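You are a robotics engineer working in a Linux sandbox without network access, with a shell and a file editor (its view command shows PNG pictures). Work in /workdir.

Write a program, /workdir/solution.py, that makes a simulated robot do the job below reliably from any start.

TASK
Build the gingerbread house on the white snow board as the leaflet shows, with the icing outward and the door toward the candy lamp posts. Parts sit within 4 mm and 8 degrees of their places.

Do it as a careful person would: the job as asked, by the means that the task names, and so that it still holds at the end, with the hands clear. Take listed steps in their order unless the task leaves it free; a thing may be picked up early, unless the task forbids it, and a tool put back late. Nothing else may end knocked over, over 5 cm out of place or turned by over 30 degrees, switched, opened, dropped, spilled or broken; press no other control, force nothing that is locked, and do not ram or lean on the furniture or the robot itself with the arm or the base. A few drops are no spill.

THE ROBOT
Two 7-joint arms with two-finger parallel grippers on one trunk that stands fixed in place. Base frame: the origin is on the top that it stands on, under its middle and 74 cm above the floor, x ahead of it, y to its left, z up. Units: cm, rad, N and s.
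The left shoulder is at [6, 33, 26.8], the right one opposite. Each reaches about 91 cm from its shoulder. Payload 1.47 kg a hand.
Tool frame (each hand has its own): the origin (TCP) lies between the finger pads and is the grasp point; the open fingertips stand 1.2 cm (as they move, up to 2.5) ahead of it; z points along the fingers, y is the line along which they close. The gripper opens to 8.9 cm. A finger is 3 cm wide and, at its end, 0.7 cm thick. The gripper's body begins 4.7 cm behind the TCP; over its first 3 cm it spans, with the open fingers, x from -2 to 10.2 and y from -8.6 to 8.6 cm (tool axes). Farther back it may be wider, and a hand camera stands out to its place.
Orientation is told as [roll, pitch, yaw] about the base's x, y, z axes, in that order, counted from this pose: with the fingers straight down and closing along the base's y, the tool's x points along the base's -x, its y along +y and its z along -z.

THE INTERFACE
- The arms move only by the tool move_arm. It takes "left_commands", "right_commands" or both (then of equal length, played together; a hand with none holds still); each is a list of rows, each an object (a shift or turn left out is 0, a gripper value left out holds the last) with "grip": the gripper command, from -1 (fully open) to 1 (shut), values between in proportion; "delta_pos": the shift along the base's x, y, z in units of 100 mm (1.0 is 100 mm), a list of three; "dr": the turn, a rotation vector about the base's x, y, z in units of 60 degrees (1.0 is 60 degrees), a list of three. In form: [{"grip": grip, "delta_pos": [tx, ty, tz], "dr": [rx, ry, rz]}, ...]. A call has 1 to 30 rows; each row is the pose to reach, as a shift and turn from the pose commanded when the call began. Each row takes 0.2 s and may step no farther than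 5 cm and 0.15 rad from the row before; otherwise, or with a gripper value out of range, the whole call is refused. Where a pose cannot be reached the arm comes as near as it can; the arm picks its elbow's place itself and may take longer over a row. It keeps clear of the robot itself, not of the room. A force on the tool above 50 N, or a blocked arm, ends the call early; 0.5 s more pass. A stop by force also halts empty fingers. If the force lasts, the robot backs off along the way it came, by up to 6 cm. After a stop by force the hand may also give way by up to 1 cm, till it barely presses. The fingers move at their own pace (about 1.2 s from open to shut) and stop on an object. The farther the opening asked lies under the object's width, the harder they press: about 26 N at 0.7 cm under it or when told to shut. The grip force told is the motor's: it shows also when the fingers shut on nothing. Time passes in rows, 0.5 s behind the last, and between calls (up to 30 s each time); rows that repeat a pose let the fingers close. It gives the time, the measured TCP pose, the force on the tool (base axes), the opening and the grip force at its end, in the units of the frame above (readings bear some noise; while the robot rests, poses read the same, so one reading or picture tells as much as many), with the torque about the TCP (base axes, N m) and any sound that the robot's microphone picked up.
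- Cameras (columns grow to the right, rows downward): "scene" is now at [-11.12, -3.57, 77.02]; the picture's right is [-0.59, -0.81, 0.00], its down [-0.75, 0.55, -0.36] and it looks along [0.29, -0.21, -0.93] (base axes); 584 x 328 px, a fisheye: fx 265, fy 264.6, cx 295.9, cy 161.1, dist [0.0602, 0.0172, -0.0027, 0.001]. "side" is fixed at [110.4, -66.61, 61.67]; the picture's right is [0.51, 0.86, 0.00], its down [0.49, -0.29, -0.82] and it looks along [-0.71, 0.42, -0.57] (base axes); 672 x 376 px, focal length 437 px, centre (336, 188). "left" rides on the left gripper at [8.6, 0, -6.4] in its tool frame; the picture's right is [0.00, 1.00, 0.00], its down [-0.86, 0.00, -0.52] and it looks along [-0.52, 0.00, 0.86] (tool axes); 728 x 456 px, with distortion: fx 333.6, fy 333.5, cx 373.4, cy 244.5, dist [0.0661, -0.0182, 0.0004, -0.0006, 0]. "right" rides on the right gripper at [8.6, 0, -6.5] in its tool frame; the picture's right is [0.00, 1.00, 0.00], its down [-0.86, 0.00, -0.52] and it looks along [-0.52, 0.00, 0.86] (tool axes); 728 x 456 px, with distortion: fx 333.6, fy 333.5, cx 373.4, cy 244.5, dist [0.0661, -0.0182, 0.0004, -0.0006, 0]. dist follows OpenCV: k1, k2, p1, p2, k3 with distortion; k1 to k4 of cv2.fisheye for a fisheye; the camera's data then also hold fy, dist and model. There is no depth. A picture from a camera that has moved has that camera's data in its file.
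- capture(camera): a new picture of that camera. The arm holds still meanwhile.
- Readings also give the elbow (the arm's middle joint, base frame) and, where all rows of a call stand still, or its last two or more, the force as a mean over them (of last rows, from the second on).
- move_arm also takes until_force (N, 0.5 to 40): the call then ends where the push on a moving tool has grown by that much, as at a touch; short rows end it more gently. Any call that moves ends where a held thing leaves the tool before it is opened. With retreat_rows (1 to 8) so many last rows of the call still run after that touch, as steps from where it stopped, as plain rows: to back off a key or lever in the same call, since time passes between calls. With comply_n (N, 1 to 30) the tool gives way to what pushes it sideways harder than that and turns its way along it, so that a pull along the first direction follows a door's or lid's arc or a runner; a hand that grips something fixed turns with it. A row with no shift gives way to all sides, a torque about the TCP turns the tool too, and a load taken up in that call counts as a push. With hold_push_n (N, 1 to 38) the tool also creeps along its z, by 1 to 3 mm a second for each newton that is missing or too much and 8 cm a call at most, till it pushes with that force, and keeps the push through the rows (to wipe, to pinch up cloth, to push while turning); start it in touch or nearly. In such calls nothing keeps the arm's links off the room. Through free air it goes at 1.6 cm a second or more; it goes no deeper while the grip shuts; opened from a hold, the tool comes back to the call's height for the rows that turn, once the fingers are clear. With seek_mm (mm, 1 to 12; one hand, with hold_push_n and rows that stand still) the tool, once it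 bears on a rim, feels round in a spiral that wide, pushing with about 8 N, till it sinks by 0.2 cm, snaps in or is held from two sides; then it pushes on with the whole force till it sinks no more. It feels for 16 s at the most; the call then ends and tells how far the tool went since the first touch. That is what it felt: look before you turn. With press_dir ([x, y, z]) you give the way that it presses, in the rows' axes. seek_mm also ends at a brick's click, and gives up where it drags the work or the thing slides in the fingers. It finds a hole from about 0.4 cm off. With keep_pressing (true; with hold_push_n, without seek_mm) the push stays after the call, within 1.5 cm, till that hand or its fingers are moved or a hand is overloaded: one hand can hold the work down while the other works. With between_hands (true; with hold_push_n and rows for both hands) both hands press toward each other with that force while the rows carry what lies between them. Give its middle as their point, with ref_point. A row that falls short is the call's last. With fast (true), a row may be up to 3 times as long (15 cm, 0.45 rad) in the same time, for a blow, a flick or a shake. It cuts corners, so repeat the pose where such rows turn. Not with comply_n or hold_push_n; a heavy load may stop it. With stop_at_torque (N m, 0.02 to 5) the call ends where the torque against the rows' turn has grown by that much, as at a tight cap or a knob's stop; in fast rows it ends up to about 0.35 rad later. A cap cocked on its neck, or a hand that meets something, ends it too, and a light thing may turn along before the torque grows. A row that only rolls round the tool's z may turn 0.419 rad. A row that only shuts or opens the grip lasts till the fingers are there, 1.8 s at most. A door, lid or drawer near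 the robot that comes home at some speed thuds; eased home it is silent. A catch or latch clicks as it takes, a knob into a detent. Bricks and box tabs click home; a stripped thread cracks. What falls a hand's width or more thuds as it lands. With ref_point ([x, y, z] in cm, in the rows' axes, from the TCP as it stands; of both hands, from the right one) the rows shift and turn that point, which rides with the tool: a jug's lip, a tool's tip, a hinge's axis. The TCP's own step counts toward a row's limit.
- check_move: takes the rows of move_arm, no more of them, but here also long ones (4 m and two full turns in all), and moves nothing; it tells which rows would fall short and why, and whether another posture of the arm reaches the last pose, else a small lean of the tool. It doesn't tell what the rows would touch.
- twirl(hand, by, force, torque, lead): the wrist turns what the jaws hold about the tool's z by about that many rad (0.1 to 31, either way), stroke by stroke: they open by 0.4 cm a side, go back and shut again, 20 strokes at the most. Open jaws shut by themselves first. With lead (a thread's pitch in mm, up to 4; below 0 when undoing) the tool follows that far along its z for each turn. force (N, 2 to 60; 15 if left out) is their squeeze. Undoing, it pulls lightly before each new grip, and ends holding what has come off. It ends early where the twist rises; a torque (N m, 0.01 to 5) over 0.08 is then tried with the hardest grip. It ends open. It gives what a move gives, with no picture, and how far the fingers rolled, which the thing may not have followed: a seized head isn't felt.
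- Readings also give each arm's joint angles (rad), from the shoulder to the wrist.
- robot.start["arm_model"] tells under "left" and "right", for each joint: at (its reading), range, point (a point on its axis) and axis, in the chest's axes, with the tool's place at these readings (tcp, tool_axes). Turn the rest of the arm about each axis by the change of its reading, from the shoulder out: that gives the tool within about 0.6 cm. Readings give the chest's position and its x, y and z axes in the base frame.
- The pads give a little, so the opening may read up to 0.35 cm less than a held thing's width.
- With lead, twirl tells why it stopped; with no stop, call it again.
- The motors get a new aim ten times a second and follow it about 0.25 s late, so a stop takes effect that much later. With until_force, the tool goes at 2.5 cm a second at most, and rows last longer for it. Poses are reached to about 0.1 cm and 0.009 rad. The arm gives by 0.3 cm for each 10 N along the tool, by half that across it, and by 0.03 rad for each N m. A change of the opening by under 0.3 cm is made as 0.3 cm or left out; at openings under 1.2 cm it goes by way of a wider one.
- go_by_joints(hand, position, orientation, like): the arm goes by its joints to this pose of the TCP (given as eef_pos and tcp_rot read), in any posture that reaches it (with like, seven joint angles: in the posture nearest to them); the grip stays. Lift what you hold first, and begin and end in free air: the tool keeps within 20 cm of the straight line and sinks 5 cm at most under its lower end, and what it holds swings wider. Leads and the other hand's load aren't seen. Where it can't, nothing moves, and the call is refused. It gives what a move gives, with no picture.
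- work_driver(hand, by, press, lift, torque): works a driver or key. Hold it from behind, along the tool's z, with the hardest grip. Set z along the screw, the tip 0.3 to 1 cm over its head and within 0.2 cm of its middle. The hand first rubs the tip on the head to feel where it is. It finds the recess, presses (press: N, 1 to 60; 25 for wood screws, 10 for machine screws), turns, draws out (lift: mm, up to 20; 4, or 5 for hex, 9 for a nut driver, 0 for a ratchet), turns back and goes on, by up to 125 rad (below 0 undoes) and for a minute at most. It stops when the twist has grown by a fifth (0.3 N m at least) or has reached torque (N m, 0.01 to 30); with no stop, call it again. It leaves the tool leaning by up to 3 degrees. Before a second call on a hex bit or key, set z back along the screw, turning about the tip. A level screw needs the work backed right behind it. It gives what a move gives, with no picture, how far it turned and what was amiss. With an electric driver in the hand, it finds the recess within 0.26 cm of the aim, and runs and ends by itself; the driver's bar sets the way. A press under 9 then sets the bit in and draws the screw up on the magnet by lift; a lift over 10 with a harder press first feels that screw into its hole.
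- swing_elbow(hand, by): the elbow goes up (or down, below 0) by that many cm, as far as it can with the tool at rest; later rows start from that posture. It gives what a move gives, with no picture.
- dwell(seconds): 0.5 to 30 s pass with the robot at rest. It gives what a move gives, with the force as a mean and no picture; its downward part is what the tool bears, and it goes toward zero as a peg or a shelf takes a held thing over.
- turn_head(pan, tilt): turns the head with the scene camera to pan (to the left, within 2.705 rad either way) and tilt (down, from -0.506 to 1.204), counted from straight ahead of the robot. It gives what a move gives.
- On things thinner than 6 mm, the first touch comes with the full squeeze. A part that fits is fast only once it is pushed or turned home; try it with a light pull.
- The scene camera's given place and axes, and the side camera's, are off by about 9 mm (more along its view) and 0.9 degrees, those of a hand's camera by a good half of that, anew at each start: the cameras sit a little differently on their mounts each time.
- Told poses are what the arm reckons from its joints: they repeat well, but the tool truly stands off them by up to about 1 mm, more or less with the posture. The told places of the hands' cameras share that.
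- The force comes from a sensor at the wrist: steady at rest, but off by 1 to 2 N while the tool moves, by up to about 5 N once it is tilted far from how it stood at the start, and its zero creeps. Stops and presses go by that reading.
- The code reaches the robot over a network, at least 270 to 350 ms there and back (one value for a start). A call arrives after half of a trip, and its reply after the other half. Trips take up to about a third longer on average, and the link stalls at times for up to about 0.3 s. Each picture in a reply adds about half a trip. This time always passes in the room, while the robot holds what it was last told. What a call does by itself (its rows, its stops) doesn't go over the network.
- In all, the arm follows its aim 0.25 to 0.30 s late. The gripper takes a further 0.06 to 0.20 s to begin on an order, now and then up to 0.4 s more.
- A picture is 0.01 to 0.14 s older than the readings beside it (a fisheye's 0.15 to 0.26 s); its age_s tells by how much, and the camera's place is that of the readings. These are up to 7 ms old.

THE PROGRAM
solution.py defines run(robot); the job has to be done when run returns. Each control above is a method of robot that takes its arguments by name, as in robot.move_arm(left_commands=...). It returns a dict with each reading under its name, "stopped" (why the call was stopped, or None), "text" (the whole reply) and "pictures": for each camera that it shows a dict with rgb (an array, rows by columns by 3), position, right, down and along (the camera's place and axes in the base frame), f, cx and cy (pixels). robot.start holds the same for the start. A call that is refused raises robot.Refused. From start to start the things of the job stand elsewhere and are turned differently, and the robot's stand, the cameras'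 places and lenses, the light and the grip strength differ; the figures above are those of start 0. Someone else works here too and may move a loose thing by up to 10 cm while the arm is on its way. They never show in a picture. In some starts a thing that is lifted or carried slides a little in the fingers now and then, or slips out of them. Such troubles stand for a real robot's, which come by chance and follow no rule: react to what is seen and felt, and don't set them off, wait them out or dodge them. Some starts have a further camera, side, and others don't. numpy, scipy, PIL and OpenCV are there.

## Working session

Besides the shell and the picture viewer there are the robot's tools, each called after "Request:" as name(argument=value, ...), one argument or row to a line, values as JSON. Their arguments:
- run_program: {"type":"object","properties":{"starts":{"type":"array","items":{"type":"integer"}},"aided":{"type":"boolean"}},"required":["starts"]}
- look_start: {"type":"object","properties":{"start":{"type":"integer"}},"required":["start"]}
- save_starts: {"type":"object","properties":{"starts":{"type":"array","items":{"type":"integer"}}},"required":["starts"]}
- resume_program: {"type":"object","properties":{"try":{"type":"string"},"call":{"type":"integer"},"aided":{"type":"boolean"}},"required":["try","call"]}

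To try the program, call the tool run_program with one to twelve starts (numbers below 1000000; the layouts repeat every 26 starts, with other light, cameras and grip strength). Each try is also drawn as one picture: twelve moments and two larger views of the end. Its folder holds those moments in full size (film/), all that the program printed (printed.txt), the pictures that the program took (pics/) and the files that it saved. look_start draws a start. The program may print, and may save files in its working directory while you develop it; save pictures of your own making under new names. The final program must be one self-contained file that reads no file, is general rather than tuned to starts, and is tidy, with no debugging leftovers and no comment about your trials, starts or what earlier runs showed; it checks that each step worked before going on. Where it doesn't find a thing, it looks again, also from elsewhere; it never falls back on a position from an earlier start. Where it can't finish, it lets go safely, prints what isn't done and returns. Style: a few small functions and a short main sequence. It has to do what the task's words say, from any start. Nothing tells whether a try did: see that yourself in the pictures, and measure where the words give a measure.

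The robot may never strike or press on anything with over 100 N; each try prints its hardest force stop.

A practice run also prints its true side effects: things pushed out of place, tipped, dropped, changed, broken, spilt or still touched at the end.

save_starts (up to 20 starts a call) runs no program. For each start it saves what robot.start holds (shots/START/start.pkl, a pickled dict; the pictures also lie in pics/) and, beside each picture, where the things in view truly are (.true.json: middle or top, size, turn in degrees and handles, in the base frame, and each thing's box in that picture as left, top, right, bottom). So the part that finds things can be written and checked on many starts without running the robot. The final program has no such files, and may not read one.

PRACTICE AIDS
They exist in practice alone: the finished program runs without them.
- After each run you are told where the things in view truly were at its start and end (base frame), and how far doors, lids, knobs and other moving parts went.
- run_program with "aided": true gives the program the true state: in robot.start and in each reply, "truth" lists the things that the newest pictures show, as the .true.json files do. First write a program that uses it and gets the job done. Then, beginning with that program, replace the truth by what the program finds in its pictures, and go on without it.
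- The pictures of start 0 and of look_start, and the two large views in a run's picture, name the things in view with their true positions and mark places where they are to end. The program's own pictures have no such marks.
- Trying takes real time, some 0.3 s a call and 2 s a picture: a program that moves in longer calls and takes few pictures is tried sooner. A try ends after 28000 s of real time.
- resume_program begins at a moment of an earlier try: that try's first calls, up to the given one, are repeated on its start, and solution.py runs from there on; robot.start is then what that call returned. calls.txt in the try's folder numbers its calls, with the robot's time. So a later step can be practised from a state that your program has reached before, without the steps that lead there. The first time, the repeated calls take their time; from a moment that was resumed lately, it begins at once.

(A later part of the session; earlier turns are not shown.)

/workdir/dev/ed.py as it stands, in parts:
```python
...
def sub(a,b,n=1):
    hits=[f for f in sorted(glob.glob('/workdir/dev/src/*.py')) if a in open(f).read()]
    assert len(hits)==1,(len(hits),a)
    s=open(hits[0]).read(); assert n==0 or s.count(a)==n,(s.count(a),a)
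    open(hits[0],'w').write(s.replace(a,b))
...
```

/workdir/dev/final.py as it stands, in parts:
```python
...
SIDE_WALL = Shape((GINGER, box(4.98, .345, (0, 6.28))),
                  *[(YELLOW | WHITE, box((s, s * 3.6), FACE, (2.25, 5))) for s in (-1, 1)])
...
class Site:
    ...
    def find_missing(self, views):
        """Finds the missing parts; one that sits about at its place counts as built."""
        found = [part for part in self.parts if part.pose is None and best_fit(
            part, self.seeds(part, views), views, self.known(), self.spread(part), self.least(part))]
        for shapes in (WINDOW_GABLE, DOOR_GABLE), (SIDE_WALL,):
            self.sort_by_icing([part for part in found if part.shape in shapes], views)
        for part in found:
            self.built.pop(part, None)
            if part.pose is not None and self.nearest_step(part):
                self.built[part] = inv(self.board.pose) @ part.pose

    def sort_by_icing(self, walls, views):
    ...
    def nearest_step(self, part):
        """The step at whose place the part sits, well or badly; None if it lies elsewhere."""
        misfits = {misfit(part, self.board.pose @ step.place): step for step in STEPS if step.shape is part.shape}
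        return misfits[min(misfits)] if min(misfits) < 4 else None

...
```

```bash
cd /workdir/dev; cat src/a_geometry.py src/b_models.py src/c_vision.py
```

```text
"""Builds the gingerbread house with the right arm, guided by its hand camera.

Every thing is a union of coloured convex solids. These models are fitted to the edges in the
pictures, and they tell where the hand has room. Poses are 4 x 4 matrices; units are cm and degrees.
"""
import contextlib
import functools
import heapq
import itertools
from collections import Counter, namedtuple

import cv2
import numpy as np
from numpy.linalg import inv, norm
from scipy import ndimage
from scipy.spatial import ConvexHull

ANY, WHITE, DARK, GINGER, BLUE, RED, YELLOW, GREEN, GRIPPER = 0, *(1 << n for n in range(8))

# ---------------------------------------------------------------- geometry


def move(x=0., y=0., z=0.):
    pose = np.eye(4)
    pose[:3, 3] = x, y, z
    return pose


def turn(x=0., y=0., z=0.):
    pose = np.eye(4)
    pose[:3, :3] = cv2.Rodrigues(np.radians([x, y, z]))[0]
    return pose


def up(pose, height):
    return move(z=height) @ pose


def rotvec(pose):
    return np.degrees(cv2.Rodrigues(pose[:3, :3])[0].ravel())


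def apply(pose, points):
    return np.asarray(points) @ pose[:3, :3].T + pose[:3, 3]


def unit(vectors):
    return vectors / (norm(vectors, axis=-1, keepdims=True) + 1e-12)


def angle_of(cosine):
    return np.degrees(np.arccos(np.clip(cosine, -1, 1)))


def box(xs, ys, zs):
    """Corners of a box; a single number stands for plus and minus that much."""
    return np.array(list(itertools.product(*[s if np.ndim(s) else (-s, s) for s in (xs, ys, zs)])), float)


def bevelled(xs, ys, zs):
    """Corners of a box with bevelled top edges."""
    inward = np.array([.2, -.2])
    return np.vstack([box(xs, ys, (zs[0], zs[1] - .2)), box(xs + inward, ys + inward, zs)])


def plate(half_outline, ys=(-.35, .35), sides=(-1, 1)):
    """Corners of an upright plate, from its outline (x, z) on one side of the middle."""
    return np.array([(s * x, y, z) for x, z in half_outline for s in sides for y in ys], float)


def rod(profile, x=0., y=0., facets=12):
    """Corners of an upright round thing, from its profile (radius, z)."""
    angles = (np.arange(facets) + .5) * 2 * np.pi / facets
    return np.array([(x + r * np.cos(a), y + r * np.sin(a), z) for r, z in profile for a in angles])


class Shape:
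    """A union of convex solids, each given as (colour, corners)."""

    def __init__(self, *solids):
        planes, edges, marks = [], [], []
        for colour, corners in solids:
            first = len(edges)
            hull = ConvexHull(corners)
            planes.append(np.unique(hull.equations.round(4) + 0., axis=0))
            for i, k in np.argwhere(hull.neighbors > np.arange(len(hull.neighbors))[:, None]):
                normals = hull.equations[[i, hull.neighbors[i, k]], :3]
                if normals[0] @ normals[1] < .999:
                    a, b = corners[np.delete(hull.simplices[i], k)]
                    count = int(1 + 3 * norm(b - a) ** .6)
                    edges += [(a + (b - a) * (j + .5) / count, unit(b - a), *normals) for j in range(count)]
            marks += [(*(.8 * edge[0] + .2 * corners.mean(0)), colour & ~DARK) for edge in edges[first::4]]
        self.planes = np.vstack(planes).astype(np.float32)
        self.firsts = np.cumsum([0] + [len(p) for p in planes[:-1]])
        self.colours = np.array([colour for colour, _ in solids])
        self.edges, self.marks = np.array(edges), np.array(marks)
        corners = np.vstack([corners for _, corners in solids])
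        self.middle = (corners.min(0) + corners.max(0)) / 2
        self.radius = norm(corners - self.middle, axis=1).max()

    def cast(self, origin, rays):
        """Distance, colour and normal of the first face that each ray meets."""
        slope = self.planes[:, :3] @ rays.T.astype(np.float32) + np.float32(1e-9)
        depth = -(self.planes @ np.float32([*origin, 1]))[:, None] / slope
        front = np.where(slope < 0, depth, -np.inf)
        enter = np.maximum.reduceat(front, self.firsts)
        leave = np.minimum.reduceat(np.where(slope > 0, depth, np.inf), self.firsts)
        enter[(enter > leave) | (enter < 0)] = np.inf
        first = enter.min(0)
        return first, self.colours[enter.argmin(0)], self.planes[(front == first).argmax(0), :3]

    def distance(self, points):
        """About how far each point lies outside the shape (below 0 inside)."""
        heights = self.planes[:, :3] @ points.T.astype(np.float32) + self.planes[:, 3:]
        return np.maximum.reduceat(heights, self.firsts).min(0)


# ---------------------------------------------------------------- the things

HSV_RANGES = [  # hue in degrees, saturation and value from 0 to 1
    (WHITE, (0, 360), (0, .25), (.33, 1)),
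    (DARK, (0, 360), (0, 1), (0, .36)),
    (GINGER, (6, 27), (.3, 1), (.04, 1)),
    (BLUE, (185, 240), (.15, 1), (.08, 1)),
    (RED, (-25, 7), (.25, 1), (.12, 1)),
    (YELLOW, (38, 65), (.58, 1), (.13, 1)),
    (YELLOW, (45, 65), (.33, 1), (.5, 1)),
    (GREEN, (85, 175), (.22, 1), (.08, 1)),
]
FACE = (-.4, 0)  # icing lies on a wall's -y side
GABLE = [(GINGER, box(5.48, .345, (0, 3.95))), (GINGER, plate([(5.48, 3.95), (7.09, 5.29), (.3, 11)]))] + [
    (GINGER, plate([(7.09, 5.29), (7.72, 6.06), (7.24, 6.47), (6.58, 5.69)], sides=[s])) for s in (-1, 1)]
WINDOW_GABLE = Shape(*GABLE, (YELLOW | WHITE, box(1.8, FACE, (3.2, 6.9))))
DOOR_GABLE = Shape(*GABLE, (RED | WHITE, plate([(1.6, .6), (1.6, 4.7), (1.15, 5.65), (0, 6.15)], FACE)))
SIDE_WALL = Shape((GINGER, box(4.98, .345, (0, 6.28))),
                  *[(YELLOW | WHITE, box((s, s * 3.6), FACE, (2.25, 5))) for s in (-1, 1)])
TIERS = np.array([[(2.6, 1.6), (1.25, 3.3)], [(2, 3.3), (.9, 4.9)], [(1.4, 4.9), (.2, 6.5)]])
FIR = Shape((GINGER, box(.97, .345, (0, 1.6))), (GINGER, plate([(.2, 6.5), (0, 6.8)])),
            *[(GINGER, plate(tier)) for tier in TIERS],
            *[(GREEN, plate(tier - (.2, 0), (-.37, .37))) for tier in TIERS])
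ROOF = Shape((GINGER, box(4.14, 6.79, (0, .68))), (RED, rod([(1.04, .6), (1.01, 2), (.6, 2.45)])),
             *[(YELLOW, rod([(.46, .65), (.3, .9)], 0, y, 8)) for y in (-4.2, 4.2)])
STICK = Shape((RED | WHITE, apply(turn(x=90), rod([(.61, -6.48), (.61, 6.48)]))))
LAMP = Shape((GREEN | WHITE | DARK, rod([(.48, 0), (.48, 4.05)])),
             (YELLOW, rod([(.81, 4.05), (.81, 5.05), (.35, 5.5)])))
SOCKETS, SLOT = [(2.8, -7.8), (-2.8, -7.8)], (8, -7.2)
BOARD = Shape(
    (WHITE, bevelled((-11.48, 11.48), (-10.48, 10.48), (.85, 1.26))), (ANY, box(11.48, 10.48, (0, .85))),
    (DARK, box(5.53, (-3.33, 8.33), (1.2, 2.24))), (ANY, bevelled((-4.75, 4.75), (-2.54, 7.54), (1.2, 2.5))),
    *[(WHITE, bevelled(xs, (-4.1, 9.1), (1.2, 2.44))) for xs in ((-6.35, -5.53), (5.53, 6.35))],
    *[(WHITE, bevelled((-6.35, 6.35), ys, (1.2, 2.44))) for ys in ((-4.1, -3.33), (8.33, 9.1))],
    *[(GINGER, rod([(.59, 1.1), (.59, 1.28)], *at)) for at in ((0, -5.4), (.2, -7.1), (-.2, -8.8))],
    *[(WHITE, rod([(1.1, 1.2), (1.1, 2.34)], *at)) for at in SOCKETS],
    *[(DARK, rod([(.53, 2), (.53, 2.35)], *at)) for at in SOCKETS],
    (WHITE, box(1.8, 1.15, (1.2, 2.24)) + (*SLOT, 0)), (DARK, box(1.01, .38, (2, 2.25)) + (*SLOT, 0)))
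RACK_SLOTS = (11.2, 5.6, 0, -5.6, -11.2)
RACK = Shape((ANY, box(8.5, 13.75, (0, .99))), (BLUE, box(7.9, 13.15, (.5, 1))),
             *[(ANY, box(4 if y > -9 else 1.6, (y + s * .5, y + s), (.9, 2.33)))
               for y in RACK_SLOTS for s in (-1, 1)],
             *[(ANY, rod([(1.15, .9), (1.15, 2.25)], x, -11.8, 8)) for x in (-6.6, 6.6)])
TRAY = Shape((ANY, box(8.5, 14.25, (0, .99))), (BLUE, box(7.9, 13.65, (.5, 1))),
             *[(ANY, box((x - .4, x + .4), (-12.7, -9.7), (.9, 2.05))) for x in (-4, 4)])
FIXTURES = Shape((ANY, box((-20, 120), 80, (-10, 0))), (ANY, rod([(5.5, 0), (5.5, 70)])),  # table, mast, arm's foot
                 (ANY, rod([(6.3, 0), (6.3, 1.3)], 6, -33)), (ANY, rod([(5, 0), (5, 30)], 6, -33)))
TIP = 2.5  # nearly shut fingertips stand this far ahead of the TCP


@functools.cache
def gripper(width, with_camera=True):
    """The hand in its tool frame, opened to this width."""
    gap, tip = width / 2, np.sqrt(30.25 - (width / 2 - .9) ** 2) - 3
    solids = [np.vstack([box(2.2, 5.2, (-4.7, -6)), box(3.6, 4.8, (-15, -16))]), box(3.7, 3.7, (-16, -30))]
    for s in (-1, 1):
        solids += [box(1.5, (s * gap, s * (gap + .65)), (tip - 1, tip)),
                   box(1.5, (s * gap, s * (gap + 1.3)), (tip - 7, tip - 1)),
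                   np.array([(x, s * (gap + y), tip - z) for x in (-.6, .6)
                             for y, z in ((1.3, 4.1), (5.1, 6.3), (4.6, 8), (1.3, 6))])]
    return Shape(*[(GRIPPER, corners) for corners in solids + with_camera * [box((2, 10.8), 1.3, (-6.4, -9.7))]])


class Thing:
    """A shape at a pose; the pose is None while the thing isn't found."""

    def __init__(self, shape, pose=None):
        self.shape, self.pose = shape, pose

    def middle(self):
        return apply(self.pose, self.shape.middle)

    def lowest(self):
        return apply(self.pose, self.shape.edges[:, 0])[:, 2].min()

    def encloses(self, point):
        return norm(point - self.middle()) < 1 or self.shape.distance(apply(inv(self.pose), [point]))[0] < 0

    def gap(self, other):
        """About how much room there is between the two things."""
        apart = norm(self.middle() - other.middle()) - self.shape.radius - other.shape.radius
        return apart if apart > 3 else min(b.shape.distance(apply(inv(b.pose) @ a.pose, a.shape.edges[:, 0])).min()
                                           for a, b in ((self, other), (other, self)))


# ---------------------------------------------------------------- vision

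SIDE = 3  # the colours of an edge are read this many pixels to either side of it


def colour_classes(rgb):
    hue, saturation, value = cv2.split(cv2.cvtColor(rgb, cv2.COLOR_RGB2HSV))
    classes = np.zeros(hue.shape, np.uint8)
    for colour, h, s, v in HSV_RANGES:
        classes[((hue - h[0]) % 360 <= h[1] - h[0]) & (s[0] <= saturation) & (saturation <= s[1])
                & (v[0] <= value) & (value <= v[1])] |= colour
    return classes


class View:
    """A picture of the hand camera; mount is that camera's offset from its told place."""

    def __init__(self, picture, hand, mount):
        self.rgb = cv2.GaussianBlur(np.float32(picture["rgb"] / 255), (0, 0), .7)
        self.classes = colour_classes(self.rgb)
        self.lens = np.array([[picture["f"], 0, picture["cx"]], [0, picture["fy"], picture["cy"]], [0, 0, 1]])
        self.dist = np.array(picture["dist"], float)
        axes = np.transpose([picture["right"], picture["down"], picture["along"]])
        self.told = move(*picture["position"]) @ turn(*rotvec(axes))
        self.pose, self.hand = self.told @ mount, hand

    def project(self, points, pose=None):
        x, y, z = apply(inv(self.pose if pose is None else pose), points).T
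        z = np.maximum(z, .4 * np.hypot(x, y) + 1e-6)
        x, y, (k1, k2, p1, p2) = x / z, y / z, self.dist[:4]
        r = x * x + y * y
        gain = 1 + k1 * r + k2 * r * r + 2 * p1 * y + 2 * p2 * x
        return np.transpose([x * gain + p2 * r, y * gain + p1 * r]) * self.lens.diagonal()[:2] + self.lens[:2, 2]

    def rays(self, pixels):
        flat = cv2.undistortPoints(np.float64(pixels).reshape(-1, 1, 2), self.lens, self.dist)[:, 0]
        return unit(np.c_[flat, np.ones(len(flat))]) @ self.pose[:3, :3].T

    def shows(self, pixels, margin=5):
        return ((pixels > margin) & (pixels < np.array(self.classes.shape[::-1]) - 1 - margin)).all(-1)

    def classes_at(self, points):
        """The colour classes seen at these points, 0 outside the picture."""
        pixels = self.project(points).round().astype(int)
        shown = self.shows(pixels)
        return self.classes[pixels[:, 1] * shown, pixels[:, 0] * shown] * shown, shown

    def expect(self, pixels, things):
        """Distance, colour and normal of what the things would show at these pixels."""
        rays, eye = self.rays(pixels), self.pose[:3, 3]
        depth, colour, normal = np.full(len(rays), np.inf), np.zeros(len(rays), int), np.zeros(rays.shape)
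        for thing in (self.hand, *things):
            near = np.flatnonzero(norm(np.cross(thing.middle() - eye, rays), axis=1) < thing.shape.radius)
            if len(near):
                back = inv(thing.pose)
                d, c, n = thing.shape.cast(apply(back, eye), rays[near] @ back[:3, :3].T)
                first = d < depth[near]
                near = near[first]
                depth[near], colour[near], normal[near] = d[first], c[first], n[first] @ thing.pose[:3, :3].T
        return depth, colour, normal

    def edges(self, thing, others):
        """Points on the thing's edges that should show: place, pixel, normal, the two sides' colours."""
        eye, edges = self.pose[:3, 3], thing.shape.edges
        facing = np.einsum("nkj,nj->nk", edges[:, 2:], apply(inv(thing.pose), eye) - edges[:, 0]) > 0
        sharp = (edges[:, 2] * edges[:, 3]).sum(1) < .6
        edges = edges[(facing.sum(1) == 1) | (facing.all(1) & sharp)]
        edges = edges[self.shows(self.project(apply(thing.pose, edges[:, 0])))]
        if not len(edges):
            return None
        points = apply(thing.pose, edges[:, 0])
        pixels = self.project(points)
        across = unit(self.project(apply(thing.pose, edges[:, 0] + .01 * edges[:, 1])) - pixels)[:, ::-1] * (1, -1)
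        probes = np.vstack([pixels - SIDE * across, pixels + SIDE * across, pixels])
        depth, colour, normal = (np.split(a, 3) for a in self.expect(probes, [thing, *others]))
        crease = (colour[0] == GINGER) & ((normal[0] * normal[1]).sum(1) < .8)
        keep = ((colour[0] != colour[1]) | crease) & (depth[2] > norm(points - eye, axis=1) - .03)
        keep &= (colour[0] != GRIPPER) & (colour[1] != GRIPPER)
        return [a[keep] for a in (edges[:, 0], pixels, across, colour[0], colour[1])] if keep.any() else None

    def match(self, pixels, across, before, after, reach):
        """How far across each expected edge a real one with the right colours lies (nan for none)."""
        steps = np.arange(-reach - 1., reach + 2)

        def sample(image, shift, how):
            at = np.float32(pixels[:, None] + across[:, None] * (steps + shift)[:, None])
            return cv2.remap(image, at, None, how, borderMode=cv2.BORDER_REPLICATE)

        def fits(shift, own, other):
            seen = sample(self.classes, shift, cv2.INTER_NEAREST)
            return np.where(own[:, None] == ANY, seen & other[:, None] == 0, seen & own[:, None] > 0)

        contrast = norm(sample(self.rgb, .7, cv2.INTER_LINEAR) - sample(self.rgb, -.7, cv2.INTER_LINEAR), axis=2)
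        left, mid, right = contrast[:, :-2], contrast[:, 1:-1], contrast[:, 2:]
        good = (mid > left) & (mid >= right) & (mid > .025)
        good &= (fits(-SIDE, before, after) & fits(SIDE, after, before))[:, 1:-1]
        offsets = steps[1:-1] + (right - left) / np.maximum(4 * mid - 2 * left - 2 * right, 1e-6)
        merit = np.where(good, np.minimum(mid, .15) / (1 + (2 * offsets / reach) ** 2), 0)
        return np.where(good.any(1), offsets[np.arange(len(pixels)), merit.argmax(1)], np.nan)


def nudge(x):
    """A small shift (x[:3]), turn (x[3:6]) and stretch along y (x[6])."""
    return move(*x[:3]) @ turn(*x[3:6]) @ np.diag([1, 1 + x[6], 1, 1])


def fit(thing, views, others, spread, reaches=(12, 9, 5, 3), pivot=None, mount_spread=(0,) * 6):
    """Moves the thing until its edges lie on the pictures'; gives how many do, and of how many.

    spread tells how far it may be off along and about its own axes, mount_spread the same for the camera.
    """
    spread = np.array([*spread, 0][:7] + [*mount_spread, 0], float)
    free, total = np.diag(spread)[spread > 0], 0
    pivot = move(*thing.shape.middle) if pivot is None else inv(thing.pose) @ pivot
    for reach in reaches:
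        found = [(view, edges) for view in views if (edges := view.edges(thing, others))]
        if not found:
            return 0, 0
        misses = np.concatenate([view.match(*edges[1:], reach) for view, edges in found])

        def shifts(x):
            pose = thing.pose @ pivot @ nudge(x) @ inv(pivot)
            return np.concatenate([((view.project(apply(pose, e[0]), view.pose @ nudge(x[7:])) - e[1]) * e[2]).sum(1)
                                   for view, e in found])

        ok = ~np.isnan(misses)
        slopes, misses = np.transpose([shifts(x * 1e-3) * 1e3 for x in free])[ok], misses[ok]
        step = np.zeros(len(free))
        for scale in np.geomspace(reach, max(reach / 6, .6), 6):
            weighted = slopes.T / (1 + ((misses - slopes @ step) / scale) ** 2) ** 2 / (2 * scale) ** 2
            step = np.linalg.solve(weighted @ slopes + np.eye(len(free)), weighted @ misses - total)
        total, x = total + step, step @ free
        thing.pose = thing.pose @ pivot @ nudge(x) @ inv(pivot)
        for view in views if any(mount_spread) else ():
            view.pose = view.pose @ nudge(x[7:])
    return int((abs(misses - slopes @ step) < reach / 2).sum()), len(ok)
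```

```bash
cd /workdir/dev; cat src/d_search.py src/e_arm.py src/f_plan.py; cat build.sh; cat ed.py
```

```text
# ---------------------------------------------------------------- searching

LEVEL, UPRIGHT, LOOSE = (1, 1, 0, 0, 0, 3), (.5, .3, .1, 3, 1, 2), (.5, .5, .3, 8, 8, 8)


def best_fit(thing, seeds, views, others, spread, least=0., chance=.25, favour=0, **options):
    """Fits the thing from each seed and keeps the best pose at which the least share of its edges shows, or None.

    chance is the share that a wrong pose may reach as well; favour is the head start of the first seeds.
    """
    results = [(-np.inf, None)]
    for n, thing.pose in enumerate(seeds):
        hits, expected = fit(thing, views, others, spread, **options)
        if .6 * least * expected < hits < least * (expected + 10):
            hits, expected = fit(thing, views, others, spread, **options)
        if (hits >= least * (expected + 10) and thing.lowest() > -.6 and has_its_colours(thing, views, others)
                and not any(other.encloses(thing.middle()) for other in others)):
            results.append((hits - chance * expected - favour * np.log1p(n), thing.pose))
    thing.pose = max(results, key=lambda result: result[0])[1]
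    return thing.pose is not None


def patches(views, colour, least):
    """Outlines (x, y) of the large flat areas that have the colour in over this share of the views."""
    cell, corner = .25, np.array([0, -50])
    grid = np.stack([*np.meshgrid(np.arange(400), np.arange(280)), np.full((280, 400), 1.1 / cell)], -1)
    votes = counts = 0
    for view in views:
        classes, shown = view.classes_at(grid.reshape(-1, 3) * cell + (*corner, 0))
        votes, counts = votes + (classes & colour > 0), counts + (shown & (classes & (DARK | colour) != DARK))
    mask = np.uint8(votes > least * counts).reshape(grid.shape[:2])
    for step, size in ((cv2.MORPH_OPEN, 2), (cv2.MORPH_CLOSE, 7), (cv2.MORPH_OPEN, 7 if least else 2)):
        mask = cv2.morphologyEx(mask, step, np.ones((size, size), np.uint8))
    outlines = [cv2.convexHull(c) for c in cv2.findContours(mask, cv2.RETR_EXTERNAL, cv2.CHAIN_APPROX_NONE)[0]]
    return [np.float32(o[:, 0] * cell + corner) for o in outlines if cv2.contourArea(o) * cell ** 2 > 150]


def flat_seeds(shape, views):
    """Poses of the board, rack or tray that fit a patch of its colour."""
    size = np.ptp(shape.edges[:, 0, :2], axis=0)
    for outline in patches(views, WHITE, .6) + patches(views, WHITE, .3) if shape is BOARD else patches(views, BLUE, 0):
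        middle, sides, angle = cv2.minAreaRect(outline)
        for quarter in range(4):
            if abs(np.roll(sides, quarter) - size).max() < 5:
                yield move(*middle) @ turn(z=angle + 90 * quarter)


def sightings(view, colour, radius, bridge, known):
    """Eye, ray and likely range of each blob of the colour that no known thing explains."""
    mask = cv2.morphologyEx(view.classes & colour, cv2.MORPH_CLOSE, np.ones((bridge, bridge), np.uint8))
    count, labels, _, centres = cv2.connectedComponentsWithStats(mask)
    sizes = ndimage.maximum(cv2.distanceTransform(mask, cv2.DIST_L2, 3), labels, range(count))
    new = (view.expect(centres, known)[1] & colour == 0) & (sizes > 3) & view.shows(centres, 15)
    return [(view.pose[:3, 3], ray, view.lens[0, 0] * radius / size)
            for ray, size in zip(view.rays(centres)[new], sizes[new])]


def meetings(lines):
    """The places where lines of sight meet each other, the best attested first, or else come down to the table."""
    points = []
    for (a, u, range_a), (b, v, range_b) in itertools.combinations(lines, 2):
        s, t = np.linalg.lstsq(np.c_[u, -v], b - a, rcond=None)[0]
        point, miss = (a + s * u + b + t * v) / 2, norm(a + s * u - b - t * v)
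        if miss < .6 and u @ v < .99 and 0 < point[2] < 16 and .55 < s / range_a < 1.4 and .55 < t / range_b < 1.4:
            points.append(point)
    points, places = np.array(points), []
    while len(points) and len(places) < 12:
        near = norm(points[:, None] - points, axis=2) < 1
        group = near[near.sum(1).argmax()]
        places.append(np.median(points[group], axis=0))
        points = points[~group]
    for eye, ray, likely in lines:
        t = (1.8 - eye[2]) / ray[2]
        if .55 < t / likely < 1.4 and len(places) < 30 and all(norm(eye + t * ray - p) > 1 for p in places):
            places.append(eye + t * ray)
    return places


def loose_seeds(shape, views, known):
    """For each blob like a roof's knob, the stick or a lamp's head, the poses whose colours agree best."""
    colour, radius, bridge, height, leans, spins = {
        ROOF: (RED, 1, 3, 1.6, (0, 15, 40), range(0, 180, 12)),
        STICK: (RED, .75, 13, 0, (0, 25, 55), range(0, 180, 8)),
        LAMP: (YELLOW, .8, 3, 4.7, (0, 30, 60, 73, 86), [0])}[shape]
    turns = np.array([turn(z=way) @ turn(y=lean) @ turn(z=spin) @ move(z=-height) for lean in leans for spin in spins
                      for way in range(0, 360 if lean else 1, 10 if shape is LAMP else 45)])
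    points = np.einsum("tij,nj->tni", turns[:, :3, :3], shape.marks[:, :3]) + turns[:, None, :3, 3]
    for place in meetings([line for view in views for line in sightings(view, colour, radius, bridge, known)]):
        seen = [view.classes_at((points + place).reshape(-1, 3))[0].reshape(len(turns), -1) for view in views]
        shared, sunk = np.array(seen) & shape.marks[:, 3].astype(int), np.maximum(0, -(points + place)[..., 2].min(1))
        scores = [(colours > 0).mean((0, 2)) - sunk for colours in (shared, shared & ~WHITE)]
        for best in {score[:count].argmax() for score in scores for count in (len(spins), len(turns))}:
            yield move(*place) @ turns[best]


def face_colours(thing, views, others):
    """The colours that points on the thing's visible faces should have, and those that they do have."""
    points, pairs = apply(thing.pose, thing.shape.marks[:, :3]), []
    for view in views:
        (seen, shown), pixels = view.classes_at(points), view.project(points)
        depth, colour, _ = view.expect(pixels, [thing])
        pairs.append(np.array([colour, seen])[:, shown & (depth < view.expect(pixels, others)[0])])
    return np.hstack(pairs)


def has_its_colours(thing, views, others):
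    colour, seen = face_colours(thing, views, others)
    telling = colour & ~(WHITE | DARK)
    return thing.shape is BOARD or np.count_nonzero(seen & telling) >= .15 * (np.count_nonzero(telling) - 6)


def stripes_offset(stick, views, others):
    """How far along the stick the middle of its red stripes lies; its ends make poor edges."""
    along = np.arange(-9, 9.01, .1)
    points = apply(stick.pose, [(x, y, 0) for y in along for x in (-.4, -.2, 0, .2, .4)])
    red = sum(view.classes_at(points)[0] & RED & ~view.expect(view.project(points), others)[1] > 0 for view in views)
    covered = np.convolve(red.reshape(len(along), -1).sum(1), np.hanning(9), "same")
    return along[np.convolve(covered, np.ones(129), "same").argmax()]


def icing_votes(wall, views, others):
    """How much the pictures speak for the wall's door or windows; blur makes iced points look plain, too."""
    colour, seen = face_colours(wall, views, others)
    return np.where(seen & (GINGER | RED) & ~colour, -1, 3)[colour & WHITE > 0].sum()


# ---------------------------------------------------------------- the arm

SHOULDER = np.array([6, -33, 26.8])


class Setback(Exception):
    """Something didn't go as planned; the step has to begin anew."""


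def pointing(yaw, pitch=0.):
    """The tool pointing down, its camera facing along yaw, the fingers tipped that way by pitch."""
    return turn(z=yaw) @ turn(y=180 - pitch)


def wrist(pose):
    return apply(pose, (0, 0, -24.7)) - SHOULDER


def spare_reach(pose):
    """How much farther in or out the arm could hold the tool like this."""
    along = wrist(pose) @ pose[:3, 2]
    span = np.hypot(along, np.sqrt(abs(norm(wrist(pose)) ** 2 - along ** 2)) - 7.6)
    return min(span - 14, 64.3 - span)


def attitude(pose):
    """The tool's lean (a rotation vector), the arm's bearing, and the wrist's twist against that (0 to 360)."""
    lean = unit(np.array([pose[1, 2], -pose[0, 2]])) * angle_of(-pose[2, 2])
    level = turn(*-lean) @ pose
    bearing, yaw = np.degrees(np.arctan2([wrist(pose)[1], -level[1, 0]], [wrist(pose)[0], -level[0, 0]]))
    return lean, bearing, (yaw - bearing) % 360


def path(poses, step=4., angle=7.):
    """Small steps through the poses, turning the way round that spares the wrist its stop."""
    ends = [np.array([*pose[:3, 3], *lean, bearing + twist])
            for pose, (lean, bearing, twist) in zip(poses, map(attitude, poses))]
    return [move(*c[:3]) @ turn(*c[3:5]) @ pointing(c[5]) for a, b in zip(ends, ends[1:])
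            for c in np.linspace(a, b, int(2 + max(norm((b - a)[:3]) / step, norm((b - a)[3:]) / angle)))[1:]]


HOME = move(45, -25, 32) @ pointing(90)


def reachable(pose):
    """The pose, drawn toward home as far as the arm's reach asks."""
    for _ in range(20):
        if spare_reach(pose) < .3:
            pose = move(*unit(HOME[:2, 3] - pose[:2, 3])) @ pose
    return pose


class Arm:
    """The right arm: pose is where its tool was measured, aim where it was last sent."""

    def __init__(self, robot):
        self.robot = robot
        self.read(robot.start)

    def read(self, reply, aim=None):
        roll, pitch, yaw = np.degrees(reply["right_tcp_rot"])
        self.pose = move(*reply["right_eef_pos"]) @ turn(z=yaw) @ turn(y=pitch) @ turn(x=roll) @ pointing(0)
        self.width, self.squeeze = reply["right_grip_width"], reply["right_finger_force"]
        self.joints, self.stopped = reply["right_joint angles"], reply.get("stopped")
        if aim is None:
            self.aim = self.pose
        else:
            error = inv(aim) @ self.pose
            self.aim = aim @ move(*.3 * error[:3, 3]) @ turn(*.3 * rotvec(error))

    def rows(self, poses):
        rows, turned = [], np.zeros(3)
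        for pose in poses:
            short = rotvec(pose @ inv(self.aim))
            turned = min((short, short - 360 * unit(short)), key=lambda way: norm(way - turned))
            rows.append({"delta_pos": ((pose - self.aim)[:3, 3] / 10).tolist(), "dr": (turned / 60).tolist()})
        return rows

    def follow(self, poses, **options):
        """Moves through these poses; False where something stopped the arm."""
        for first in range(0, len(poses), 20):
            part = poses[first:first + 20]
            reply = self.robot.move_arm(right_commands=self.rows(part), **options)
            arrived = not reply["stopped"] and norm(reply["right_eef_pos"] - part[-1][:3, 3]) < .5
            self.read(reply, part[-1] if arrived else None)
            if not arrived:
                return False
        return True

    def glide(self, *poses, step=4.):
        if not self.follow(path([self.aim, *poses], step)):
            raise Setback(self.stopped or "the arm fell short of its aim")

    def feel(self, pose, step=.15, force=4):
        """Moves slowly to the pose, but not against a resistance; gives the distance that is left."""
        for _ in range(3):
            before = self.pose[:3, 3]
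            arrived = self.follow(path([self.aim, pose], step, step * 10), until_force=force)
            if arrived or norm(self.pose[:3, 3] - before) < .2:
                break
        return norm((self.pose - pose)[:3, 3])

    def can_follow(self, *poses):
        steps = path([self.aim, *poses], 40, 45)[:30]
        return "short" not in self.robot.check_move(right_commands=self.rows(steps))["text"]

    def open_to(self, width):
        self.read(self.robot.move_arm(right_commands=[{"grip": 1 - width / 4.45}]), self.aim)

    def unwind(self):
        """Takes the home pose with the elbow straight up."""
        self.read(self.robot.go_by_joints(hand="right", position=HOME[:3, 3].tolist(), orientation=[0, 0, np.pi / 2],
                                          like=[.2, 0, 0, 1.8, 0, 1.2, 1.77]))

    def get_ready(self):
        """Parks the left arm out of the way and brings the right one home."""
        start = np.array(self.robot.start["left_eef_pos"])
        places = [*np.linspace(start, (*start[:2], 42), 9), *np.linspace((*start[:2], 42), (30, 30, 42), 18)]
        self.robot.move_arm(left_commands=[{"delta_pos": ((place - start) / 10).tolist()} for place in places])
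        self.follow([up(self.aim, height) for height in np.linspace(0, 36 - self.aim[2, 3], 8)])
        self.unwind()


# ---------------------------------------------------------------- the job

def grips(height, yaws, *ways):
    """Tool poses in a part's frame, each with its drawback; a way is (pitch, shift, sink, drawback)."""
    return [(move(z=height) @ pointing(yaw, pitch) @ move(-shift, 0, sink - TIP), drawback)
            for yaw in yaws for pitch, shift, sink, drawback in ways]


def both_ways(*ways):
    return [(s * pitch, s * shift, *rest) for pitch, shift, *rest in ways for s in (1, -1)]


# How a kind of part is handled.
#   grips, opening, thickness, squeeze: where it is taken, and the fingers' width before, on and under it
#   bears: the hardest grip that it may be carried with
#   spins, axes: the turns that leave it the same, and the axes that have to agree with its place
#   entry, high, low: it comes down from high to low over its place, shifted and turned by entry, either way
#   stand: in that attitude, its foot meets the board this far over its place
#   push: how hard it may be pushed home
#   rest: it is let go this far over its place
#   least: so much of its outline shows where it is found
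Kind = namedtuple("Kind", "grips opening thickness squeeze bears spins axes entry high low stand push rest least",
                  defaults=(60, (0, 180), (1, 2), (0, 0), 4.5, 1.8, None, 9, 0, .3))
GABLE_KIND = Kind(grips(7.7, (0, 180), (20, -.4, 1.8, 0), (10, -.4, 1.6, 1), (0, 0, 1.2, 2), (-15, 0, .5, 3)),
                  2.2, .69, .2, spins=[0], entry=(.75, 0), high=6.5, stand=1.27)
KINDS = {
    WINDOW_GABLE: GABLE_KIND,
    DOOR_GABLE: GABLE_KIND,
    SIDE_WALL: Kind(grips(5, (0, 180), (12, 0, 2.4, 0), (0, 0, 2.4, .5), (0, 0, .8, 2), *both_ways((8, 1.2, .8, 3))),
                    2.2, .69, .2, spins=[0], entry=(0, 22), high=10, stand=1.3),
    FIR: Kind(grips(5, (0, 180), (15, 0, 2.2, 0), (0, 0, 2.2, .5), (0, 0, 1, 2), *both_ways((20, .5, .8, 3))),
              2.2, .69, .64, bears=8, high=6, least=.18),
    ROOF: Kind(grips(1.4, range(0, 360, 45), (0, 0, .58, 0), *both_ways((12, .8, .44, .5), (24, .8, .33, 1.5))),
               4, 2.05, 1.45, high=4, low=1.5, push=4),
    STICK: Kind(grips(0, (90, 270), (0, 0, .9, 0), (0, 0, .45, 2),
                      *both_ways((15, .8, .75, .2), (25, .8, .68, .5), (15, .8, .28, 2.5))),
                2.6, 1.2, .7, axes=[1], push=4, rest=1.1, least=.25),
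    LAMP: Kind(grips(4.6, range(0, 360, 15), (0, 0, 2.2, 0), (0, 0, 1, 1), (0, 0, .5, 2),
                     *both_ways(*[(pitch, shift, sink, drawback) for pitch in (15, 30, 45)
                                  for shift, sink, drawback in ((0, 2, 0), (0, 1, 1), (0, .5, 2), (-.7, .4, 3))])),
               3, 1.6, 1.07, spins=range(0, 360, 30), axes=[2], entry=(1.9, 0), stand=.06, least=.22),
}

# A fallen lamp is taken by its shaft and stood up on the emptied tray, or else laid down there for a better grip.
FALLEN = Kind([grip for pitch, height, sink in ((55, 1.4, -.5), (65, 1.75, -.2), (78, 2, .15), (90, 2.2, .35),
                                                (102, 2.25, 0), (115, 3.1, -.3), (125, 3.9, -.6))
               for grip in grips(height, (0, 180), *both_ways((pitch, 0, sink, abs(pitch - 65) / 30)))],
              2, .96, .45, spins=[0])
LYING = 86  # a lamp's tilt when it lies on a level top
TRAY_SPOTS = {
    LAMP: [*[move(-5.5, y, 1) @ turn(z=-90) for y in (-1, 4)],
           *[move(-5.5, y, 1.5) @ turn(z=way) @ turn(y=-LYING) for way in (100, -80) for y in (-3, 3)]],
    ROOF: [move(0, y, 1) @ turn(z=90) for y in (8.5, -2)],
    STICK: [move(0, -11.2, 2.3) @ turn(z=90)],
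}

# The leaflet's steps, with each part's place on the board.
Step = namedtuple("Step", "name shape place")
STEPS = [
    Step("window gable", WINDOW_GABLE, move(0, 7.93, 1.2) @ turn(z=180)),
    Step("door gable", DOOR_GABLE, move(0, -2.93, 1.2)),
    Step("right wall", SIDE_WALL, move(5.14, 2.5, 1.2) @ turn(z=90)),
    Step("left wall", SIDE_WALL, move(-5.14, 2.5, 1.2) @ turn(z=-90)),
    Step("left roof", ROOF, move(0, 2.5, 12.57) @ turn(y=-40) @ move(-4.38)),
    Step("right roof", ROOF, move(0, 2.5, 12.57) @ turn(y=40) @ move(4.38)),
    Step("ridge stick", STICK, move(0, 2.5, 13.1)),
    Step("right lamp post", LAMP, move(*SOCKETS[0], 1.2)),
    Step("left lamp post", LAMP, move(*SOCKETS[1], 1.2)),
    Step("fir", FIR, move(*SLOT, 1.2)),
]


def misfit(part, place):
    """How far the part is from a place, where 1 stands for 4 mm or 8 degrees."""
    kind = KINDS[part.shape]
    cosine = max((inv(place @ turn(z=spin)) @ part.pose).diagonal()[list(kind.axes)].min() for spin in kind.spins)
    return max(norm(part.middle() - apply(place, part.shape.middle)) / .4, angle_of(cosine) / 8)


def aside(grip, along, across):
    """A shift of a held part along the fingers' pads and across them."""
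    x, y = grip[:2, 1]
    return move(across * x + along * y, across * y - along * x)


def standoff(pose, height=0.):
    """The tool drawn back from a grip, and raised."""
    return up(pose @ move(z=-3), height)


def strain(pose):
    """How awkward it is for the arm to grip or let go at this pose (inf if it can't)."""
    lean, _, twist = attitude(pose)
    spare = min(spare_reach(pose), spare_reach(up(pose, 4)))
    if norm(lean) > 68 or spare < .2:
        return np.inf
    return (norm(lean) / 35) ** 2 + ((twist - 180) / 170) ** 4 + max(0, abs(twist - 180) - 150) / 8 + 1 / (spare + .3)


def crowding(poses, opening, things):
    """How little room the hand has at these poses (inf if too little)."""
    total = 0
    for pose in poses:
        gaps = np.array([Thing(gripper(opening), pose).gap(thing) for thing in things])
        if gaps.min() < .25:
            return np.inf
        total += (np.maximum(0, 1.4 - gaps) + 30 * np.maximum(0, .45 - gaps)).sum()
    return total


Plan = namedtuple("Plan", "grip spin entry")


def plan(arm, part, kind, place, others):
    """The best grip on the part, with the spin and entry for its place; None if there is none."""
    @functools.cache
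    def crowding_at_pick(n):
        pose = part.pose @ kind.grips[n][0]
        return crowding([pose @ move(z=-.4), standoff(pose), standoff(pose, 5)], kind.opening, [part, *others])

    def entries(grip):
        return [aside(grip, 0, s * kind.entry[0]) @ turn(z=s * kind.entry[1]) for s in (1, -1)]

    queue = [(cost + strain(place @ turn(z=spin) @ grip) + strain(up(place, kind.low) @ turn(z=spin) @ entry @ grip),
              False, n, spin, k)
             for n, (grip, drawback) in enumerate(kind.grips)
             if (cost := drawback + 2 * strain(part.pose @ grip)) < np.inf
             for k, entry in enumerate(entries(grip)) for spin in kind.spins]
    heapq.heapify(queue)
    while queue and queue[0][0] < np.inf:
        cost, judged, n, spin, k = heapq.heappop(queue)
        grip, target = kind.grips[n][0], place @ turn(z=spin)
        pick, put = part.pose @ grip, up(target, kind.rest) @ grip
        entry = up(target, kind.stand or kind.low) @ entries(grip)[k] @ grip
        if judged:
            if arm.can_follow(standoff(pick, 5), pick, up(pick, 4), up(entry, 3), put):
                return Plan(grip, turn(z=spin), entries(grip)[k])
        elif crowding_at_pick(n) < np.inf:
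            cost += crowding([put @ move(z=-.4), entry, standoff(put, 3)], kind.opening, others)
            cost += 100 * sum(max(0, -.1 - Thing(part.shape, entry @ inv(grip)).gap(other)) for other in others)
            heapq.heappush(queue, (cost + crowding_at_pick(n), True, n, spin, k))
    return None


#!/bin/bash
cd /workdir; cat dev/src/*.py > dev/final.py
if [ "$1" = final ]; then cp dev/final.py solution.py; else cat dev/final.py dev/wrap.py > solution.py; fi
python3 -c "exec(open('/workdir/solution.py').read())" && wc -l solution.py
import glob
def sub(a,b,n=1):
    hits=[f for f in sorted(glob.glob('/workdir/dev/src/*.py')) if a in open(f).read()]
    assert len(hits)==1,(len(hits),a)
    s=open(hits[0]).read(); assert n==0 or s.count(a)==n,(s.count(a),a)
    open(hits[0],'w').write(s.replace(a,b))
def between(a,z,b):
    hits=[f for f in sorted(glob.glob('/workdir/dev/src/*.py')) if a in open(f).read()]
    assert len(hits)==1,(len(hits),a)
    s=open(hits[0]).read(); i=s.index(a); j=s.index(z,i+1) if z else len(s)
    open(hits[0],'w').write(s[:i]+b+s[j:])
```

```bash
cd /workdir/dev; python3 - <<'E'
from ed import *
sub('''            if part.pose is not None and self.nearest_step(part):
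                self.built[part] = inv(self.board.pose) @ part.pose
''','''            if part.pose is not None and (step := self.nearest_step(part)):
                self.built[part] = step.place if part.shape is SIDE_WALL else inv(self.board.pose) @ part.pose
''')
E
./build.sh; cat wrap.py; ls /workdir/runs | tail -20
```

```text
1246 solution.py


# ================================================================ development wrapper (not part of the final file)
import sys as _sys, pickle as _pickle, time as _time, traceback as _tb
_NAMES={WINDOW_GABLE:'window',DOOR_GABLE:'door',SIDE_WALL:'side',FIR:'fir',ROOF:'roof',STICK:'stick',LAMP:'lamp',BOARD:'board',RACK:'rack',TRAY:'tray'}
_KEY={'window':'window gable','door':'door gable','side':'side wall','fir':'fir','roof':'gingerbread roof','stick':'ridge stick','lamp':'lamp post','board':'snow','rack':'gingerbread rack','tray':'roof board'}
_S={'fits':[],'calls':[],'truth':[],'depth':0,'b':None,'t':0}
def _f(a,n=2): return '('+' '.join(f'{v:.{n}f}' for v in np.ravel(a))+')'
def _log(*a): _S['out'].write(f"[{len(_S['calls'])} {_S['t']:.0f}s] "+' '.join(map(str,a))+'\n'); _S['out'].flush()
def _err(t):
    if t.pose is None: return 'None'
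    n=_NAMES[t.shape]; c=[x for x in _S['truth'] if _KEY[n] in x['name'] and (n=='tray' or 'roof board' not in x['name'])]
    tilt=np.degrees(np.arccos(np.clip(t.pose[2,2],-1,1))); s=f"at{_f(t.middle(),1)} tilt {tilt:.0f}"
    if c:
        x=min(c,key=lambda x:norm(x['centre']-t.middle())); s+=f" ERR{_f(t.middle()-x['centre'],1)} ttilt {x['tilt']}"
    return s
class _Proxy:
    def __init__(s,r): s._r=r; s.start=r.start; s.Refused=r.Refused
    def __getattr__(s,name):
        def call(**k):
            try: r=getattr(s._r,name)(**k)
            except s.Refused as e:
                _S['calls'].append((name,k,str(e))); _log('REFUSED',name,e); raise
            d=dict(r); d['pictures']={c:{a:b for a,b in p.items() if a!='rgb'} for c,p in r.get('pictures',{}).items()}
            _S['calls'].append((name,k,d)); _S['t']=r.get('t',_S['t'])
            if name=='capture': _S['truth']=r.get('truth',[])
            if name=='check_move' and 'short' in r['text']: _log('check:',r['text'][:260].replace('\n',' '))
            if r.get('stopped'): _log('stop:',r['stopped'][:90],'F',r.get('right_contact_force'))
            return r
        return call
def _hook(owner,name,after):
    f=getattr(owner,name) if not isinstance(owner,dict) else owner[name]
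    def g(*a,**k):
        r=f(*a,**k); after(r,*a,**k); return r
    if isinstance(owner,dict): owner[name]=g
    else: setattr(owner,name,g)
def _fit(r,t,views,*a,**k): _S['fit']=r; _S.setdefault('fits',[]).append(r)
_hook(globals(),'fit',_fit)
def _bf(r,t,*a,**k):
    _log('  best',_NAMES[t.shape],sorted(_S['fits'],key=lambda r:r[1]/4-r[0])[:3],_err(t)); _S['fits']=[]
_hook(globals(),'best_fit',_bf)
def _tr(r,s,t,*a,**k):
    _log('  track',_NAMES[t.shape],_S['fit'],_err(t)); _S['fits']=[]
_hook(Site,'track',_tr)
def _pl(r,arm,part,kind,place,others):
    if r is None: _log('PLAN none',_NAMES[part.shape],_err(part)); return
    g=r[0]; a=attitude(part.pose@g); b=attitude(place@r[1]@g)
    _log('PLAN',('fallen' if kind is FALLEN else _NAMES[part.shape]),'drawback',[d for x,d in kind.grips if x is g],'tcp',_f(g[:3,3],1),'z',_f(g[:3,2]),'pick lean/twist',_f(a[0],0),round(a[2]),'put',_f(b[0],0),round(b[2]),'cpu',round(_time.process_time()))
_hook(globals(),'plan',_pl)
_hook(Arm,'feel',lambda r,s,*a,**k:_log('  feel left',round(r,2),'z',round(s.pose[2,3],2)) if r>.13 else None)
_hook(Arm,'open_to',lambda r,s,w:_log('  grip',w,s.width,s.squeeze) if w<2 else None)
_hook(Arm,'follow',lambda r,s,p,**k:_log('  follow failed',_f((s.pose-p[-1])[:3,3]),s.joints) if not r and not k else None)
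_hook(Builder,'regard',lambda r,s:_log('  load',_err(s.site.held),'grip',_f(s.grip[:3,3]),_f(s.grip[:3,2],2),'w',s.arm.width,s.arm.squeeze))
_hook(Builder,'measure_load',lambda r,s,v:_log('  measured',_err(s.site.held),'grip',_f(s.grip[:3,3]),_f(s.grip[:3,2],2)))
_hook(Builder,'gauge',lambda r,s,*a:_log('  gauged grip',_f(s.grip[:3,3])))
_hook(Builder,'lower_into',lambda r,s,p:_log('LOWER',r,_f(apply(inv(s.site.board.pose@p)@s.arm.pose@inv(s.grip),(0,0,0)))))
def _snap(r,b):
    K=b.site.known()
    _S.setdefault('snaps',[]).append(dict(n=len(_S['calls']),t=_S['t'],arm=b.arm.pose,width=b.arm.width,mount=b.site.mount,held=(K.index(b.site.held) if b.site.held else None),
      grip=b.grip,things=[(_NAMES[t.shape],t.pose) for t in K],truth=_S['truth'],meta=_S['calls'][-1][2]['pictures']['right'],caller=_sys._getframe(2).f_code.co_name+'/'+_sys._getframe(3).f_code.co_name))
_hook(Builder,'look',_snap)
_hook(Builder,'inspect',lambda r,s:_log('INSPECT',[round(float(s.site.misfit(x)),2) for x in STEPS if s.site.misfit(x)<9]))
_hook(Builder,'__init__',lambda r,s,*a:_S.update(b=s))
_run=run
def run(robot):
    _S['out']=open(globals().get('_OUT','out.txt'),'w'); globals()['print']=lambda *a:(_log('PRINT',*a),_sys.stdout.write(' '.join(map(str,a))+'\n'))
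    try: _run(_Proxy(robot))
    except Exception:
        _log(_tb.format_exc()); _sys.stdout.write(_tb.format_exc()[-400:])
    if '_OUT' not in globals():
        st=dict(robot.start); st['pictures']={}
        _pickle.dump((st,_S['calls']),open('calls.pkl','wb')); _pickle.dump(_S.get('snaps'),open('snaps.pkl','wb'))

037_start581
037_start582
037_start583
037_start584
037_start585
037_start586
037_start587
038_start588
038_start589
038_start590
038_start591
038_start592
038_start593
038_start594
038_start595
038_start596
038_start597
038_start598
038_start599
039_start588
```

Request:
resume_program(
  try="038_start588",
  call=333,
  aided=true,
)

```text
start 588: the program ran to its end; ended at 915 s after 37 calls; force stops 0; side effects: none; picture: runs/040_start588/film.png
truly, at the start (base frame, cm): white snow board middle [48.3, -17.3, 1.2], turned -5.0 degrees; gingerbread window gable middle [23.5, -6.8, 6.5], turned 0.0 degrees; gingerbread door gable middle [23.5, -12.4, 6.5], turned 0.0 degrees; gingerbread side wall middle [23.5, -18.0, 4.2], turned 0.0 degrees; gingerbread side wall middle [23.5, -23.6, 4.2], turned 0.0 degrees; gingerbread roof middle [72.7, -8.8, 2.3], turned 91.0 degrees; gingerbread roof middle [72.8, -20.4, 2.3], turned 91.0 degrees; peppermint ridge stick middle [72.9, -29.4, 2.3], turned 91.0 degrees; candy lamp post middle [14.1, -20.2, 2.8], turned -137.0 degrees; candy lamp post middle [31.7, -24.5, 3.8], turned -127.0 degrees; iced fir cookie middle [23.5, -29.2, 4.4], turned 0.0 degrees; gingerbread leaflet middle [45.2, 12.1, 13.3], turned 0.0 degrees; gingerbread rack middle [23.5, -18.0, 1.2], turned 0.0 degrees
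truly, at the end (base frame, cm): white snow board middle [48.3, -17.3, 1.2], turned -5.0 degrees; gingerbread window gable middle [49.1, -9.4, 6.7], turned 175.0 degrees; gingerbread door gable middle [48.0, -20.3, 6.7], turned -5.0 degrees; gingerbread side wall middle [53.7, -15.2, 4.4], turned 85.0 degrees; gingerbread side wall middle [43.4, -14.3, 4.4], turned -95.0 degrees; gingerbread roof middle [44.4, -14.5, 10.7], turned 175.0 degrees; gingerbread roof middle [52.7, -15.1, 10.7], turned -5.0 degrees; peppermint ridge stick middle [48.6, -14.7, 13.1], turned 175.0 degrees; candy lamp post middle [44.8, -24.8, 4.0], turned 84.0 degrees; candy lamp post middle [50.4, -25.3, 4.0], turned 111.0 degrees; iced fir cookie middle [55.7, -25.2, 4.6], turned -5.0 degrees; gingerbread rack middle [23.5, -18.0, 1.2], turned 0.0 degrees; gingerbread leaflet middle [45.2, 12.1, 13.3], turned 0.0 degrees; roof board middle [72.8, -18.2, 1.1], turned 1.0 degrees
The house is built.
```

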